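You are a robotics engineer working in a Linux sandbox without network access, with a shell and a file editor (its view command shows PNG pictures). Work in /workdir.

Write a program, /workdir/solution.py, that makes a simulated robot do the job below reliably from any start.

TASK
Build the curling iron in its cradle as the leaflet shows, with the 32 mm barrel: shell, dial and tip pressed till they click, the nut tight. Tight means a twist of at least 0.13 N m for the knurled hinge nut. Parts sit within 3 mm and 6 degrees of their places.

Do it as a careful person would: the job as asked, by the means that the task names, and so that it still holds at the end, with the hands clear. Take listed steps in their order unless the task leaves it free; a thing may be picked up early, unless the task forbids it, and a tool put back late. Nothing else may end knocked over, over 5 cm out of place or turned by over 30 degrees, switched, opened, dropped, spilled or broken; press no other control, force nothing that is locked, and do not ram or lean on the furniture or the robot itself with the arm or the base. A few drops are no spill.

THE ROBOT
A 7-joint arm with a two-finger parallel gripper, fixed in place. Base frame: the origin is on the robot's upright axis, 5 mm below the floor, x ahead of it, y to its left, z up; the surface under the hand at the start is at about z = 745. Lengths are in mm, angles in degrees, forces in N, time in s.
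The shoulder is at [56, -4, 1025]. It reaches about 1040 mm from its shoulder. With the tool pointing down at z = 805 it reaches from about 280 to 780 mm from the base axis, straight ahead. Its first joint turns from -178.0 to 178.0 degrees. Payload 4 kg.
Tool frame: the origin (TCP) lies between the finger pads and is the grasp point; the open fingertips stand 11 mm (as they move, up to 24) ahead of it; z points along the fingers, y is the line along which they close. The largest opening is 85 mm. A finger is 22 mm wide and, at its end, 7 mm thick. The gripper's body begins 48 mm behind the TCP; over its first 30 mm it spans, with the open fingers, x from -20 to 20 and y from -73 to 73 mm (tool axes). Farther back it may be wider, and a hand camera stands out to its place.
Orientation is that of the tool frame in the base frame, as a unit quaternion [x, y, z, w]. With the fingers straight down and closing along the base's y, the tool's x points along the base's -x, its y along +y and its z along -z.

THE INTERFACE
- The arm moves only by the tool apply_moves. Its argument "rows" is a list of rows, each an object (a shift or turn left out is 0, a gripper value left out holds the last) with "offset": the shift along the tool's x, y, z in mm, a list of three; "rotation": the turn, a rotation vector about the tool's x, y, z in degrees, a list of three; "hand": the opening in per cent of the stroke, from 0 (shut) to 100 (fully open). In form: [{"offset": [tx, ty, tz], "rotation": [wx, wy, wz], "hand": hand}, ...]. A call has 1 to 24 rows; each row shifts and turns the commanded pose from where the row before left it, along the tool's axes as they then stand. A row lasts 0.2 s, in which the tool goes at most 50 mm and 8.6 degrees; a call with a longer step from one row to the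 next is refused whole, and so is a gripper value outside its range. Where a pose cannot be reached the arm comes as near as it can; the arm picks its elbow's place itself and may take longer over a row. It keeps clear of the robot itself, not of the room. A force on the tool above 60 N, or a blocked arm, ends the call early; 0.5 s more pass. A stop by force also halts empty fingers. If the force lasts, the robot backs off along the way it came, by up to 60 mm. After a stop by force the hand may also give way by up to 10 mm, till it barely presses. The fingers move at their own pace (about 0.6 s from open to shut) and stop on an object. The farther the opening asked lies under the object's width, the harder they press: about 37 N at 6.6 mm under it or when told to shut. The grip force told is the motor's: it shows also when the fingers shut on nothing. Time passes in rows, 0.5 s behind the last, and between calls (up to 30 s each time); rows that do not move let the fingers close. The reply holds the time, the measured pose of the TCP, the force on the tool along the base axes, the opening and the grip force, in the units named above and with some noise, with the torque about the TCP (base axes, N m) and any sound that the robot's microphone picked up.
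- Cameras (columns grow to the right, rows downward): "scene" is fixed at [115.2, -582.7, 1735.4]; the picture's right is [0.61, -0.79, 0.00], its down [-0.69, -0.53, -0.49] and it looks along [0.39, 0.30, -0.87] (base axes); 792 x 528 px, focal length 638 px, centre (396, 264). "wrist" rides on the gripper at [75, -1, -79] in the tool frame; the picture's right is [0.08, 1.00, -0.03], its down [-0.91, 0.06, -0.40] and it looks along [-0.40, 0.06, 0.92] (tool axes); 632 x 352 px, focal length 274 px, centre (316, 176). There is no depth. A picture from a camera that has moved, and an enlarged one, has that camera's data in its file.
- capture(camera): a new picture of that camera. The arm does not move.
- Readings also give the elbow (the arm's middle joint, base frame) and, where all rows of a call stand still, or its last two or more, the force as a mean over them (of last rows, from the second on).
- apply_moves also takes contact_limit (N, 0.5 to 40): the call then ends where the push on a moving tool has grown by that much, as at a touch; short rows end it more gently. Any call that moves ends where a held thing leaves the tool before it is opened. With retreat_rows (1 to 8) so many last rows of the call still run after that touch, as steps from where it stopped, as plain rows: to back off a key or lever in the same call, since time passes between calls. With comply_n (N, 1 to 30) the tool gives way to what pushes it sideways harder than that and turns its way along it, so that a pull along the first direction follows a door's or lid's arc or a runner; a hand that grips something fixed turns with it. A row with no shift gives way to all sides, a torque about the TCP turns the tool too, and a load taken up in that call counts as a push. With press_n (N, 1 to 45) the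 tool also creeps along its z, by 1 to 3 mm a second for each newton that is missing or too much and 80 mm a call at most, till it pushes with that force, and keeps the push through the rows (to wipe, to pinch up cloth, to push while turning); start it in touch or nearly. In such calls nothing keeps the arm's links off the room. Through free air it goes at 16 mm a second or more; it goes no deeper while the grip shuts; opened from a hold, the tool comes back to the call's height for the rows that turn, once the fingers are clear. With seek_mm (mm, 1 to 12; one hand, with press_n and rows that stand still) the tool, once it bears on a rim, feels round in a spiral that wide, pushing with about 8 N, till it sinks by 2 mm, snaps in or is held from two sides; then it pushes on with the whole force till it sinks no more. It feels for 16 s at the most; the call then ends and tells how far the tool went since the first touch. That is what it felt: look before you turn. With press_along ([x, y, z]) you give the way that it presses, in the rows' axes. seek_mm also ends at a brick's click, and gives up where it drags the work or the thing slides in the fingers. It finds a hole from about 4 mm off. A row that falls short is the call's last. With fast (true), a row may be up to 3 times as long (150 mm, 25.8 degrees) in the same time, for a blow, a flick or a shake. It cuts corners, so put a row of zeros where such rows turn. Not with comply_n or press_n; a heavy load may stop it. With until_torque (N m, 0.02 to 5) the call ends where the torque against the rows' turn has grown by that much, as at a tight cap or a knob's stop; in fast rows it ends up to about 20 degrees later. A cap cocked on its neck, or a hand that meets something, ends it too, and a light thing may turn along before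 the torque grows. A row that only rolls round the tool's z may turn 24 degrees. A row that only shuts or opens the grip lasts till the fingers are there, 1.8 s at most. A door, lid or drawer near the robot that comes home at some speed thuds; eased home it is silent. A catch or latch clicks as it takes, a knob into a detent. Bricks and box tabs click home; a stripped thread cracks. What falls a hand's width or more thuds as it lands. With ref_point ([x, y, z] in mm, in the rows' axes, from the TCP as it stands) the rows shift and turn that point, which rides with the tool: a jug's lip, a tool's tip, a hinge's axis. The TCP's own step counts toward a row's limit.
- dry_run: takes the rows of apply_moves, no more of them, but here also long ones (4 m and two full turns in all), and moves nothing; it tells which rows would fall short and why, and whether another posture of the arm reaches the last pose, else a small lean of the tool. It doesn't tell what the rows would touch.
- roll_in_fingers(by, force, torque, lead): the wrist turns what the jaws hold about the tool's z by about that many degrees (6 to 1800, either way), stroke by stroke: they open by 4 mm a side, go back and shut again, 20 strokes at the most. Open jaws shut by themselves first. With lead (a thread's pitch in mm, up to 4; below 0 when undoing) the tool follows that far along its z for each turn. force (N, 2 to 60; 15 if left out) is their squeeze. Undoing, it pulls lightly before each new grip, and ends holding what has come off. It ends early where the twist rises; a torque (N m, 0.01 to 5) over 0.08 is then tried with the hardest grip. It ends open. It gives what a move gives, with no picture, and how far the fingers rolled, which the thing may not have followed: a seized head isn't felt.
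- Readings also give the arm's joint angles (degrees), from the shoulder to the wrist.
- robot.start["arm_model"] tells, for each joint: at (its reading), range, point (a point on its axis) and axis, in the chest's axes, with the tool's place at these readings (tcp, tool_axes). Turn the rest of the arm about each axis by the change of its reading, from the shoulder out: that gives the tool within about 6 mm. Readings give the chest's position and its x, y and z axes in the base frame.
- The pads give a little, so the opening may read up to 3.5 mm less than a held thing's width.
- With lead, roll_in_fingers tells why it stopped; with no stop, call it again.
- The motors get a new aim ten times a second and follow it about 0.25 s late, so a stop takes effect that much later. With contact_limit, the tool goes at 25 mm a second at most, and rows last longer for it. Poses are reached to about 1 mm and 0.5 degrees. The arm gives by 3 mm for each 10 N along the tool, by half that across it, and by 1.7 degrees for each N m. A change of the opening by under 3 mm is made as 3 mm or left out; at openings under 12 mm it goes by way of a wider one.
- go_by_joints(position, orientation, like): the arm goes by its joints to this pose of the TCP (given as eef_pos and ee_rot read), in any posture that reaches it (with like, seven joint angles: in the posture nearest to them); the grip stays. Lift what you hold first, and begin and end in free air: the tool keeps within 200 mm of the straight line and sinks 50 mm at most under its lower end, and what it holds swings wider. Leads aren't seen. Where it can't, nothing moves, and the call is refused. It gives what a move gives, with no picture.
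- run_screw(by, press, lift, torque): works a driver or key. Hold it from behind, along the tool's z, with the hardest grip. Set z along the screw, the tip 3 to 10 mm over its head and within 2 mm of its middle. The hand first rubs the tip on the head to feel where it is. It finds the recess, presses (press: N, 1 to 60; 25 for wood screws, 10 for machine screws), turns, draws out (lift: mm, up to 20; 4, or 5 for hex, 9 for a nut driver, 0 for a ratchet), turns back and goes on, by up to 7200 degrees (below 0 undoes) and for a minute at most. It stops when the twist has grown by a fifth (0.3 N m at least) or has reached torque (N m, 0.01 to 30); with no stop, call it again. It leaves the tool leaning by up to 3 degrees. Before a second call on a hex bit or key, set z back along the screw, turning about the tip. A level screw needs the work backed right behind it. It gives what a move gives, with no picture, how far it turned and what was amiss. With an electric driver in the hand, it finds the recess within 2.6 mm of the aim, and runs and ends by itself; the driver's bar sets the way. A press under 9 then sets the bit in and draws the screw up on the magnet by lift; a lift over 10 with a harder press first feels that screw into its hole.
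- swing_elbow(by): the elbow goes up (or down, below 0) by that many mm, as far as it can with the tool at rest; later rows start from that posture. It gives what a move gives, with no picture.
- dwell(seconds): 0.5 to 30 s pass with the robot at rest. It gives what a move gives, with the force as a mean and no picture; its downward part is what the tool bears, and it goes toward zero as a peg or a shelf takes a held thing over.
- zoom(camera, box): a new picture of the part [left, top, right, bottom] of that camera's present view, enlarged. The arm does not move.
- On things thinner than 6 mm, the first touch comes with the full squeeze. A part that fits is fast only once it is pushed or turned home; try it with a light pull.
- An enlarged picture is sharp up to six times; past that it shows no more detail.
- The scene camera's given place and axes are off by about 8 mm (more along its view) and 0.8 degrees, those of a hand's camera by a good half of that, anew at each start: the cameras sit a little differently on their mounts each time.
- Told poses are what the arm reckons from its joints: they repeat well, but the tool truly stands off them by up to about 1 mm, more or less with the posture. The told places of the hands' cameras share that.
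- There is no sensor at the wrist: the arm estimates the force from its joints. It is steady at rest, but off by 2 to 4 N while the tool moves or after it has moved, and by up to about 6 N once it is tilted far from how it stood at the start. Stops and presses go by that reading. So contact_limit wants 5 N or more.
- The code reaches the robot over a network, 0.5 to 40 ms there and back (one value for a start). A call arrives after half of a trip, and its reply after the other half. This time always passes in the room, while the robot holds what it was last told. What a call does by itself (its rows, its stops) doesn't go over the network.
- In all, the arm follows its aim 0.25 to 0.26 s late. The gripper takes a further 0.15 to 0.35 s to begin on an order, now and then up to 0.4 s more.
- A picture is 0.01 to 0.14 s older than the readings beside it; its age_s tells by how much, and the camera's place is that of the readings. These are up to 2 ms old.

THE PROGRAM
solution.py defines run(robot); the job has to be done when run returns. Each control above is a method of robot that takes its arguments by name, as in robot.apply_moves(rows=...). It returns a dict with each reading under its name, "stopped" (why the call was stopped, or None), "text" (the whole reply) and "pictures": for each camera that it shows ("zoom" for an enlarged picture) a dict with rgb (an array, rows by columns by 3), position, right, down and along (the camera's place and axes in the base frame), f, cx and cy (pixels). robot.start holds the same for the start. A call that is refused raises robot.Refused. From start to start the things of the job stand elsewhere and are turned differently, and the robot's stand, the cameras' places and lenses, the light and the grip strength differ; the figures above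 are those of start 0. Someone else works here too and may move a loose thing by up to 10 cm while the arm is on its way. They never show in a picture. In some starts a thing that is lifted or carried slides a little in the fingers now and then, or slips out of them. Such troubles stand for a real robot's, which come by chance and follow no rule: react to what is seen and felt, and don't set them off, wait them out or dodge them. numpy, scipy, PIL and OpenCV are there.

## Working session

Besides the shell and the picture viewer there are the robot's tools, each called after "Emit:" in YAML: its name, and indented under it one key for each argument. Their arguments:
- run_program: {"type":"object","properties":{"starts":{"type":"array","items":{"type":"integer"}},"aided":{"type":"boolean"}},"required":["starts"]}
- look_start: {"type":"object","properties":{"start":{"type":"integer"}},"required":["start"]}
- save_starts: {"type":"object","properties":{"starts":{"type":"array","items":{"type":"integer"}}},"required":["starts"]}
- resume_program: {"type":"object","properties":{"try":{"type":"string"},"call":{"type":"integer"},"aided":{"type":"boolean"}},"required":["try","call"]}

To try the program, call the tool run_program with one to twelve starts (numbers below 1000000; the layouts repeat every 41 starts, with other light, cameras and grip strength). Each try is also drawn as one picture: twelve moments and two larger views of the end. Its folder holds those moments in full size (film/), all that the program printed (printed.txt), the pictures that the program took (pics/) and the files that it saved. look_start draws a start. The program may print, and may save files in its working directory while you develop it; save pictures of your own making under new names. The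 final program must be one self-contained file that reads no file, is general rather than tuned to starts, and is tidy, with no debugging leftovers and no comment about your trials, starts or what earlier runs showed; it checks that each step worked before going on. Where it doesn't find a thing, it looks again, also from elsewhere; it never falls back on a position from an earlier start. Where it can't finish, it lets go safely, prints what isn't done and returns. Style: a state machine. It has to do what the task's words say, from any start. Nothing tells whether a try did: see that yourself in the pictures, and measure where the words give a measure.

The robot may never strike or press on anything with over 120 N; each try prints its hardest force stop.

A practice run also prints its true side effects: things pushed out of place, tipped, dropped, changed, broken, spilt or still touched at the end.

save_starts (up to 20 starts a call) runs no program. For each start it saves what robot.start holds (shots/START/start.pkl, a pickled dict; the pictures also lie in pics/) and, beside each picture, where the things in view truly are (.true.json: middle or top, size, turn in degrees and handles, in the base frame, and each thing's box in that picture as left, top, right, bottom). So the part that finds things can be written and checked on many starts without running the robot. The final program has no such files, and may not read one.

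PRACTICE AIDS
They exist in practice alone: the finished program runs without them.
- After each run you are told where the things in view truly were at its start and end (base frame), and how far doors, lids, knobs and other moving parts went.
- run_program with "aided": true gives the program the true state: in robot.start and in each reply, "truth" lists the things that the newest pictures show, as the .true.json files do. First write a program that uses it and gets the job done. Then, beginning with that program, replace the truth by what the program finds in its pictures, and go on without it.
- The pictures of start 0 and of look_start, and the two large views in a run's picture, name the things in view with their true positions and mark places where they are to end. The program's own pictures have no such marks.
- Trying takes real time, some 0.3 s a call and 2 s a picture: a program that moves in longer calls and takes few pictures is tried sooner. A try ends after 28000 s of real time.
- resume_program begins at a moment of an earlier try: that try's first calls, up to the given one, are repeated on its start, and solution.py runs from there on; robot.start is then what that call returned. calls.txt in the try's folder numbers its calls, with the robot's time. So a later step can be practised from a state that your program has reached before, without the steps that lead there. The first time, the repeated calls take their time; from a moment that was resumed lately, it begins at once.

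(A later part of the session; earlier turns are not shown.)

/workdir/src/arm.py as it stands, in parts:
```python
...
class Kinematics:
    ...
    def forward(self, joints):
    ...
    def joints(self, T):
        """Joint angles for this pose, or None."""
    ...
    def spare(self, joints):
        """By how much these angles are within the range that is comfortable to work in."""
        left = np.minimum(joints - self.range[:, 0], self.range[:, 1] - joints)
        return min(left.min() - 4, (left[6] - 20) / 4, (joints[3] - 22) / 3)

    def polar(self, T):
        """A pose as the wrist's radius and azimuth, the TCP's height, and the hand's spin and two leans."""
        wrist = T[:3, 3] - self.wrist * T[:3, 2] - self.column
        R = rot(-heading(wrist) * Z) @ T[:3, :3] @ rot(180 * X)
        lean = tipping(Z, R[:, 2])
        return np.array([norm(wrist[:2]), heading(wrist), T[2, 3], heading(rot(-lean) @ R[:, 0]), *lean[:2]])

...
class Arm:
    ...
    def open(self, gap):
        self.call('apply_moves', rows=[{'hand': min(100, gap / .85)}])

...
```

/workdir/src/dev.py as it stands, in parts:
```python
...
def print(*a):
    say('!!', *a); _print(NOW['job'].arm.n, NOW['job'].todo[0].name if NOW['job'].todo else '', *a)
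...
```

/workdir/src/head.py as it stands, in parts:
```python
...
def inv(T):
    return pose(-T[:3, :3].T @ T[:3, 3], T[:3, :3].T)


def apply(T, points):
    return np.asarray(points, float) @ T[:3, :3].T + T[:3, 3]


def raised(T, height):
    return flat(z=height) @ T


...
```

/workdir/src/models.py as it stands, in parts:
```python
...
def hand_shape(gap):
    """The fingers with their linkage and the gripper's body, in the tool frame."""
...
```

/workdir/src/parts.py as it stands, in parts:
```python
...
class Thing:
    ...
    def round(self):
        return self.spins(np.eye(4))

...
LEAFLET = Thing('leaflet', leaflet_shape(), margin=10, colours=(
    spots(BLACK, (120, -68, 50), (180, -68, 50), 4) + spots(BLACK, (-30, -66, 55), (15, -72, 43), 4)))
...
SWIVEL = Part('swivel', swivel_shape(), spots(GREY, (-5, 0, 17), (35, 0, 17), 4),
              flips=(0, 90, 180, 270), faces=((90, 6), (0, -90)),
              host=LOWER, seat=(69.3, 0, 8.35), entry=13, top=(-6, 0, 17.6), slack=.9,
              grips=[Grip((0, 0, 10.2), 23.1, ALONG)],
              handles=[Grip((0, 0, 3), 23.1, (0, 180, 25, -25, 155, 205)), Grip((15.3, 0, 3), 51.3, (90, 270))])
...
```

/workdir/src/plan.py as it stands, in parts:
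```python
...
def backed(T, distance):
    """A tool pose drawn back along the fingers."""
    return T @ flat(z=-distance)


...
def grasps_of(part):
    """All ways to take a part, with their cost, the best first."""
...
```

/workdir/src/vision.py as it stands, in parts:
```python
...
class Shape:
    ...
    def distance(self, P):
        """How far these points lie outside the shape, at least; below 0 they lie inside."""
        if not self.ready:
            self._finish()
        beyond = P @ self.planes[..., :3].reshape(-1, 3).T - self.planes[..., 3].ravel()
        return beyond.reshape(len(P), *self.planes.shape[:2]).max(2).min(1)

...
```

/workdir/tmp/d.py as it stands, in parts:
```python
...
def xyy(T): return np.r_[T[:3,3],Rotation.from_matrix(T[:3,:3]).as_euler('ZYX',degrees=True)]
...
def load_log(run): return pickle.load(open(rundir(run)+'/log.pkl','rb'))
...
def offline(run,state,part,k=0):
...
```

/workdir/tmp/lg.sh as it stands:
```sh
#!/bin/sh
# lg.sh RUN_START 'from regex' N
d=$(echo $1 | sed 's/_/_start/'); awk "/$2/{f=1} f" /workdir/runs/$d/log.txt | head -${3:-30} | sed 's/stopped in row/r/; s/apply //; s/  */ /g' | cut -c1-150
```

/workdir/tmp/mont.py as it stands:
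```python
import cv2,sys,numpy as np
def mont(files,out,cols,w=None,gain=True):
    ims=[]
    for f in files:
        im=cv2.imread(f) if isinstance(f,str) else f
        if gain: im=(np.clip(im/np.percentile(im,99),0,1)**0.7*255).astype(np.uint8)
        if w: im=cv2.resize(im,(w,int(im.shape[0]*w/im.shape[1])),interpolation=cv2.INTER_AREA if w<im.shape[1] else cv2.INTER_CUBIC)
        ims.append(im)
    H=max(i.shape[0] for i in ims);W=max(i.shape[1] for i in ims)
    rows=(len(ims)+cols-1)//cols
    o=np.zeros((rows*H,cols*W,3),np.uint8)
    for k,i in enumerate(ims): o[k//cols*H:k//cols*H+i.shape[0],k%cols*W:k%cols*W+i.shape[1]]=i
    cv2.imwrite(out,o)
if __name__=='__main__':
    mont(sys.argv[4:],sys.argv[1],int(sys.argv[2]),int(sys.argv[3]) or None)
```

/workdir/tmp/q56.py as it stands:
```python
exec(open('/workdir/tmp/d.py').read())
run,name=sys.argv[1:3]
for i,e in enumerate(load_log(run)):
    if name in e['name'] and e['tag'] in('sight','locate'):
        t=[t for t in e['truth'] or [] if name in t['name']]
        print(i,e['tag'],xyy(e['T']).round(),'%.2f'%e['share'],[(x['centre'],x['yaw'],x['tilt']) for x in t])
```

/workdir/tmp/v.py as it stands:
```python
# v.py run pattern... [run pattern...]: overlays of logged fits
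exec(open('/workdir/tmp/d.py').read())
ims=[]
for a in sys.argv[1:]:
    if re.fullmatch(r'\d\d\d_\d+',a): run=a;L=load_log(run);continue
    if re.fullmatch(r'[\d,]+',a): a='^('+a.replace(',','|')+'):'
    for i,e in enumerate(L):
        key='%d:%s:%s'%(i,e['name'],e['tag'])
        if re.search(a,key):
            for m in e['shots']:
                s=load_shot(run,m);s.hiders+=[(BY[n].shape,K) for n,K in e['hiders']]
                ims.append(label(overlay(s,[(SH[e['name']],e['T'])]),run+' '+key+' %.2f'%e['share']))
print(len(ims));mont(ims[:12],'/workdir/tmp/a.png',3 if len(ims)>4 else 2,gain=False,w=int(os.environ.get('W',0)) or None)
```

Emit:
run_program:
  starts: [30,31,39]
  aided: true

```text
start 30: the program ran to its end; ended at 1065 s after 764 calls; force stops 0; side effects: none; picture: runs/067_start30/film.png
truly, at the start (base frame, mm): lower handle shell middle [368.0, -751.0, 758.0], turned -94.0 degrees; medium barrel middle [659.0, -58.0, 750.0], turned 53.0 degrees; control board middle [186.0, -574.0, 751.0], turned -114.0 degrees; cord swivel middle [126.0, -446.0, 742.0], turned -39.0 degrees; power button middle [454.0, -30.0, 743.0], turned 85.0 degrees; iron clamp middle [262.0, -306.0, 747.0], turned 65.0 degrees; upper handle shell middle [254.0, -597.0, 742.0], turned -118.0 degrees; heat dial middle [510.0, -154.0, 740.0], turned -60.0 degrees; knurled hinge nut middle [420.0, -549.0, 740.0], turned -117.0 degrees; cool tip middle [510.0, 87.0, 749.0], turned 132.0 degrees
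truly, at the end (base frame, mm): lower handle shell middle [407.0, -394.0, 775.0], turned -130.0 degrees; medium barrel middle [499.0, -283.0, 768.0], turned 148.0 degrees; cord swivel middle [343.0, -470.0, 767.0], turned -130.0 degrees; power button middle [379.0, -428.0, 780.0], turned 138.0 degrees; iron clamp middle [437.0, -332.0, 777.0], turned -130.0 degrees; upper handle shell middle [398.0, -405.0, 776.0], turned -130.0 degrees; heat dial middle [417.0, -382.0, 792.0], turned -125.0 degrees; knurled hinge nut middle [463.0, -326.0, 796.0], turned -68.0 degrees; cool tip middle [563.0, -207.0, 768.0], turned -83.0 degrees
135 lower shell set_down: stopped in row 7: the held thing left the tool; the commanded pose is now the measured one
607 nut carry: the nut slid in the fingers
764  The curling iron is built.
cpu 65

start 31: the program ran to its end; ended at 1006 s after 730 calls; force stops 0; side effects: none; picture: runs/067_start31/film.png
truly, at the start (base frame, mm): lower handle shell middle [479.0, -535.0, 771.0], turned 83.0 degrees; medium barrel middle [502.0, 179.0, 763.0], turned 89.0 degrees; control board middle [637.0, -193.0, 765.0], turned 86.0 degrees; cord swivel middle [713.0, -480.0, 755.0], turned -30.0 degrees; power button middle [680.0, -50.0, 756.0], turned -54.0 degrees; iron clamp middle [389.0, -207.0, 760.0], turned 101.0 degrees; upper handle shell middle [326.0, -411.0, 755.0], turned 162.0 degrees; heat dial middle [292.0, -468.0, 754.0], turned 51.0 degrees; knurled hinge nut middle [573.0, -184.0, 754.0], turned 147.0 degrees; cool tip middle [381.0, 177.0, 762.0], turned 165.0 degrees
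truly, at the end (base frame, mm): lower handle shell middle [512.0, -218.0, 788.0], turned -95.0 degrees; medium barrel middle [525.0, -73.0, 781.0], turned -95.0 degrees; control board middle [510.0, -231.0, 790.0], turned -95.0 degrees; cord swivel middle [713.0, -480.0, 755.0], turned -30.0 degrees; power button middle [680.0, -50.0, 756.0], turned -54.0 degrees; iron clamp middle [389.0, -207.0, 760.0], turned 101.0 degrees; upper handle shell middle [326.0, -411.0, 755.0], turned 162.0 degrees; heat dial middle [292.0, -468.0, 754.0], turned 51.0 degrees; knurled hinge nut middle [573.0, -184.0, 754.0], turned 147.0 degrees; cool tip middle [381.0, 177.0, 762.0], turned 165.0 degrees
125 lower shell approach: the lower shell is no longer where it was
307 swivel approach: the swivel cannot be reached
391 swivel approach: the swivel cannot be reached
556 swivel approach: the swivel cannot be reached
729 swivel approach: the swivel is no longer where it was
730 swivel Not done: swivel, button, upper shell, dial, clamp, nut, tip.
cpu 264

start 39: the program ran to its end; ended at 1040 s after 714 calls; force stops 0; side effects: none; picture: runs/067_start39/film.png
truly, at the start (base frame, mm): lower handle shell middle [485.0, -585.0, 761.0], turned 54.0 degrees; medium barrel middle [627.0, -239.0, 753.0], turned 50.0 degrees; control board middle [267.0, -841.0, 755.0], turned 33.0 degrees; cord swivel middle [150.0, -499.0, 746.0], turned -98.0 degrees; power button middle [404.0, -174.0, 746.0], turned 148.0 degrees; iron clamp middle [332.0, -384.0, 750.0], turned 40.0 degrees; upper handle shell middle [61.0, -668.0, 745.0], turned 88.0 degrees; heat dial middle [132.0, -611.0, 744.0], turned 65.0 degrees; knurled hinge nut middle [469.0, -152.0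, 744.0], turned -169.0 degrees; cool tip middle [521.0, -155.0, 752.0], turned 147.0 degrees; thin barrel middle [564.0, -186.0, 752.0], turned 48.0 degrees; thick barrel middle [692.0, -277.0, 756.0], turned 41.0 degrees
truly, at the end (base frame, mm): lower handle shell middle [377.0, -564.0, 778.0], turned -132.0 degrees; medium barrel middle [474.0, -457.0, 771.0], turned 140.0 degrees; cord swivel middle [311.0, -637.0, 770.0], turned -132.0 degrees; power button middle [349.0, -596.0, 783.0], turned -166.0 degrees; iron clamp middle [410.0, -503.0, 780.0], turned -133.0 degrees; upper handle shell middle [368.0, -574.0, 779.0], turned -132.0 degrees; heat dial middle [389.0, -552.0, 795.0], turned -132.0 degrees; knurled hinge nut middle [436.0, -498.0, 800.0], turned -119.0 degrees; cool tip middle [541.0, -382.0, 771.0], turned -70.0 degrees
714  The curling iron is built.
cpu 67
```

View /workdir/runs/066_start31/film.png

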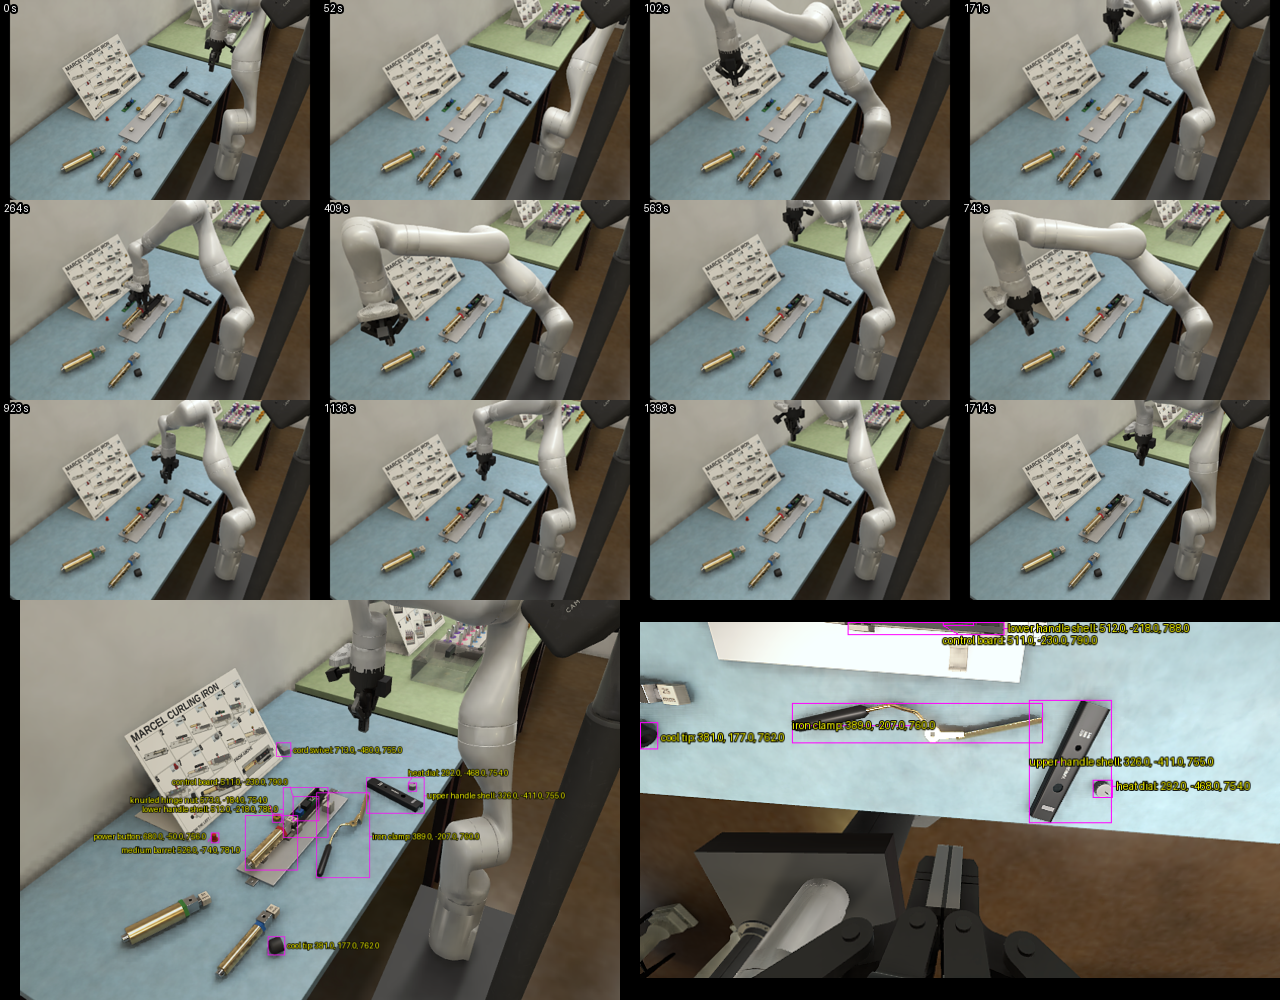

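```bash
cd /workdir; cat > tmp/q60.py <<'EOF'
exec(open('/workdir/tmp/d.py').read())
j=offline('067_31','approach','swivel');b=j.bench;k=b.kinematics;T=b.at[SWIVEL]
print(xyy(T),xyy(b.at[LEAFLET]),xyy(inv(b.at[LEAFLET])@T),k.column)
print([(t['centre'],t['yaw']) for e in load_log('067_31') for t in e['truth'] or [] if t['name']=='leaflet'][:1])
n=0
for cost,g in grasps_of(SWIVEL):
    G=T@g.tool;hand=hand_shape(g.opening);p=k.polar(G)
    if not 235<p[0]<735 or abs(p[3])>165 or apply(G,hand.hull)[:,2].min()<b.table+1: continue
    room=min(b.room(hand,backed(G,d)) for d in (0,15,35,60,90));fa=[]
    for P in (G,backed(G,90),raised(G,90)):
        q=k.joints(P)
        if q is None: fa.append((None,None));continue
        pts=k.forward(q)[1];f=np.linspace(pts[3],pts[5],8);fa.append((round(k.spare(q)),round(LEAFLET.shape.distance(apply(inv(b.at[LEAFLET]),f)).min())))
    n+=1
    if n%3==1 and n<75: print(round(cost),p.round(),round(room),round(b.room(hand,raised(G,80),SWIVEL)),fa)
print(n)
EOF
python3 tmp/q60.py; tail -42 runs/066_start39/calls.txt | awk '{printf "%s|",$0}' | sed 's/  */ /g'; echo; tmp/lg.sh 067_30 'APPROACH dial' 24 | cut -c1-110
```

```text
[ 697.73 -473.73  746.34  -30.74   -0.      0.  ] [ 804.89 -236.37  746.41  -95.72    0.      0.  ] [246.86 -82.96  -0.06  64.99   0.    -0.  ] [59.8  0.1  0. ]
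[([805.0, -235.0, 879.0], -96.0)]
80 [685. -38. 783.   7.   2. -20.] -8 10 [(7, 238), (9, 304), (5, 282)]
90 [634. -38. 783.   7.   4. -30.] -6 10 [(13, 266), (17, 340), (12, 311)]
96 [634. -38. 783.   7.   4. -30.] -5 12 [(13, 266), (17, 340), (12, 311)]
100 [588. -39. 782.   8.   6. -40.] -6 10 [(17, 287), (22, 367), (17, 332)]
102 [690. -40. 778.  11.   9. -19.] -6 9 [(6, 246), (9, 316), (4, 291)]
104 [588. -39. 775.   8.   6. -40.] -8 8 [(17, 283), (22, 363), (17, 328)]
108 [640. -41. 785.  12.  12. -28.] -5 11 [(12, 278), (16, 356), (11, 323)]
109 [702. -41. 775.  36.  12. -16.] -15 10 [(4, 243), (6, 312), (2, 288)]
110 [588. -39. 775.   8.   6. -40.] -5 10 [(17, 283), (22, 363), (17, 328)]
114 [632. -35. 784.   3.  -4. -30.] -6 13 [(13, 254), (17, 324), (12, 298)]
115 [702. -41. 775.  36.  12. -16.] -16 10 [(4, 243), (6, 312), (2, 288)]
117 [729. -37. 779.  30.  -0. -12.] -18 12 [(-4, 203), (-1, 260), (None, None)]
118 [595. -42. 784.  13.  14. -38.] -5 12 [(17, 299), (21, 382), (16, 343)]
119 [661. -44. 775.  38.  18. -24.] -13 13 [(10, 276), (13, 354), (9, 321)]
122 [586. -35. 777.   2.  -3. -40.] -9 9 [(18, 270), (22, 346), (17, 315)]
124 [731. -38. 778. -18.   3. -11.] -16 4 [(-4, 208), (-2, 267), (None, None)]
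125 [661. -44. 775.  38.  18. -24.] -14 11 [(10, 276), (13, 354), (9, 321)]
127 [723. -43. 779.  39.  17. -12.] -12 14 [(-1, 244), (1, 312), (-6, 288)]
128 [731. -38. 779. 162.   3. -11.] -16 2 [(-4, 208), (-2, 267), (None, None)]
128 [586. -35. 776.   2.  -3. -40.] -7 11 [(18, 270), (22, 346), (17, 315)]
129 [625. -46. 775.  41.  26. -30.] -12 18 [(14, 300), (18, 385), (14, 345)]
130 [ 702.  -41.  775. -144.   12.  -16.] -15 10 [(4, 243), (4, 312), (2, 288)]
133 [684. -39. 779.  32.   6. -20.] -16 9 [(7, 243), (10, 312), (5, 288)]
134 [680. -36. 779. -18.  -1. -21.] -14 3 [(8, 232), (10, 297), (6, 276)]
134 [556. -43. 782.  15.  17. -47.] -4 14 [(20, 310), (25, 396), (20, 355)]
116
224 309.5 s dwell|225 309.5 s zoom|226 309.5 s zoom|227 311.8 s apply_moves|228 314.7 s apply_moves|229 315.4 s apply_moves|230 316.6 s dwell|231 316.6 s zoom|232 319.9 s apply_moves|233 321.1 s dwell|234 321.1 s zoom|235 321.9 s apply_moves|236 322.6 s apply_moves|237 323.3 s apply_moves|238 324.0 s apply_moves|239 325.7 s apply_moves|240 326.9 s apply_moves|241 327.9 s apply_moves|242 337.1 s apply_moves|243 342.4 s apply_moves|244 344.2 s apply_moves|245 345.1 s apply_moves|246 347.2 s apply_moves|247 348.7 s apply_moves|248 350.2 s apply_moves|249 351.4 s apply_moves|250 355.9 s apply_moves|251 356.6 s apply_moves|252 357.6 s apply_moves|253 358.3 s apply_moves|254 359.2 s apply_moves|255 359.9 s apply_moves|256 360.9 s apply_moves|257 361.6 s apply_moves|258 362.5 s apply_moves|259 363.3 s apply_moves|260 364.2 s apply_moves|261 364.9 s apply_moves|262 365.9 s apply_moves|263 368.1 s apply_moves|264 368.8 s apply_moves|265 370.1 s swing_elbow|
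477 t567 cpu55 APPROACH dial 
 #88 sight dial 1 0.95 [ 0.03 0.61 -0. -0. -0. -0. ]
483 t578 cpu56 APPROACH dial 
 #89 sight dial 1 1.00 [ 0.01 0.05 0.01 0. -0. 0. ]
 #90 sight dial 1 0.99 [-0.17 0.04 -0.03 -0. -0. 0. ]
490 t585 cpu56 TAKE dial polar [475. -19. 759. 110. -0. -0.] final True opening 36 width 21.5
 495 F [-0.62, 1.16, 0.48] gap 21.6 
 #91 sight_held dial 1 0.96 [-0.46 -0.05 0. -0. -0. -0. ]
 #92 sight_held dial 1 0.97 [-0.84 -0.08 0.69 0. 3.41 0. ]
498 t592 cpu56 CARRY dial 
 #93 sight_held dial 1 0.98 [-0.16 -0.02 0. -0. 0. -0. ]
 #94 sight_held dial 1 0.96 [-0.35 -0.03 0.6 -0. 3.34 0. ]
 #95 sight_cradle cradle 1 0.96 [-0.17 0.28 -0.02 0. 0. 0.02]
 #96 sight_host peg dial 1 1.00 [ 0.24 0.6 0. -0. 0. -0. ]
505 t601 cpu57 INSERT dial 
 508 6 err [-0.15 0.54 1.09] rot [-0. -0. 0.] F [-1.1, 0.9, 4.2] gap 21.6 
508 t606 cpu57 PRESS dial 
 509 12 err [0.07 0.59 0.99] rot [0.2 0.1 0. ] F [-1.2, 1.1, 1.6] gap 21.6 r 7 
 510 20 err [ 0.08 0.73 -1.41] rot [0.6 0.1 0. ] F [0.0, 0.7, 2.5] gap 21.6 r 11 
 511 30 err [ 0.08 0.73 -1.51] rot [0.5 0. 0. ] F [-0.7, 0.8, 2.4] gap 21.6 r 13 
 512 40 err [ 0.51 0.83 -1.71] rot [0.5 0. 0. ] F [-0.9, 0.6, 5.0] gap 21.6 r 16 
512 t617 cpu57 RELEASE dial 
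516 t621 cpu57 CHECK dial 
 521 6 err [-0.64 0.65 12.79] rot [ 0.1 -0.1 30. ] F [1.4, 1.0, 1.7] gap 0.0 r 12 
```

```bash
cd /workdir && tmp/lg.sh 067_30 'CHECK dial' 12 | cut -c1-130; python3 tmp/v.py 067_30 90,91,93,98,99 067_31 '^12:'; python3 tmp/q56.py 067_30 dial; python3 - <<'EOF'
exec(open('/workdir/tmp/d.py').read())
for i,e in enumerate(load_log('067_30')):
    if 88<=i<=100: print(i,e['tag'],[(t['centre'],t['yaw'],t['tilt']) for t in e['truth'] or [] if 'dial' in t['name']], xyy(e['T']).round(1) if e['name']=='dial' else '')
EOF
```

```text
516 t621 cpu57 CHECK dial 
 521 6 err [-0.64 0.65 12.79] rot [ 0.1 -0.1 30. ] F [1.4, 1.0, 1.7] gap 0.0 r 12 
 522 30 err [-0.68 1.01 11.79] rot [ 0.4 -0.2 29.9] F [0.4, 0.7, 4.2] gap 0.0 r 13 heard: snap
 #97 sight_cradle cradle 1 0.98 [ 0.02 0.08 0.28 0. 0. -0.04]
 #98 sight_built dial 2 0.96 [ 0.16 0.29 -0.61 0.52 0.45 -0. ]
 #99 sight_built dial 2 0.99 [ 0.65 0.02 -0.68 -0.28 -1.63 -0.01]
531 t642 cpu57 INSPECT clamp 
531 t642 cpu57 APPROACH clamp 
 #100 sight clamp 3 0.85 [ 0.8 -1.72 -0.07 0. 0. 0.07]
 #101 sight clamp 3 0.92 [-0.05 0.07 0.02 0. 0. -0.04]
544 t653 cpu57 TAKE clamp polar [372. -49. 759. -66. -0. -0.] final True opening 19 width 5.4
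 547 F [0.25, 0.07, -0.59] gap 5.5 
8
11 locate [ 510. -155.  733.    0.   -0.   -0.] 0.89 [([510.0, -154.0, 740.0], -60.0, 0)]
88 sight [ 510. -154.  733.    0.   -0.   -0.] 0.95 [([510.0, -154.0, 740.0], -60.0, 0)]
89 sight [ 510. -154.  733.  -59.   -0.    0.] 1.00 [([510.0, -154.0, 740.0], -60.0, 0)]
90 sight [ 510. -154.  733.  -59.   -0.    0.] 0.99 [([510.0, -154.0, 740.0], -60.0, 0)]
88 sight [([510.0, -154.0, 740.0], -60.0, 0)] [ 509.8 -154.1  732.9    0.    -0.    -0. ]
89 sight [([510.0, -154.0, 740.0], -60.0, 0)] [ 509.8 -154.1  732.9  -59.3   -0.     0. ]
90 sight [([510.0, -154.0, 740.0], -60.0, 0)] [ 509.8 -153.9  732.9  -59.2   -0.     0. ]
91 sight_held [([509.0, -154.0, 766.0], -59.0, 0)] [ 509.4 -153.8  758.   -59.     0.1   -0.1]
92 sight_held [([509.0, -154.0, 766.0], -59.0, 0)] [ 509.4 -154.2  757.3  -59.     3.1    1.6]
93 sight_held [([418.0, -381.0, 823.0], -130.0, 0)] [ 418.4 -380.6  815.4 -129.7    0.    -0.2]
94 sight_held [([418.0, -381.0, 823.0], -130.0, 0)] [ 418.3 -380.6  814.8 -129.6    2.9    1.4]
95 sight_cradle [([418.0, -381.0, 823.0], -130.0, 0)] 
96 sight_host [([418.0, -381.0, 823.0], -130.0, 0)] 
97 sight_cradle [([418.0, -382.0, 792.0], -126.0, 0)] 
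98 sight_built [([418.0, -382.0, 792.0], -126.0, 0)] [ 418.4 -381.6  784.1 -129.8    0.5    0.5]
99 sight_built [([418.0, -382.0, 792.0], -126.0, 0)] [ 417.8 -381.8  784.  -129.8   -1.6   -0.3]
100 sight [([418.0, -382.0, 792.0], -126.0, 0)] 
```

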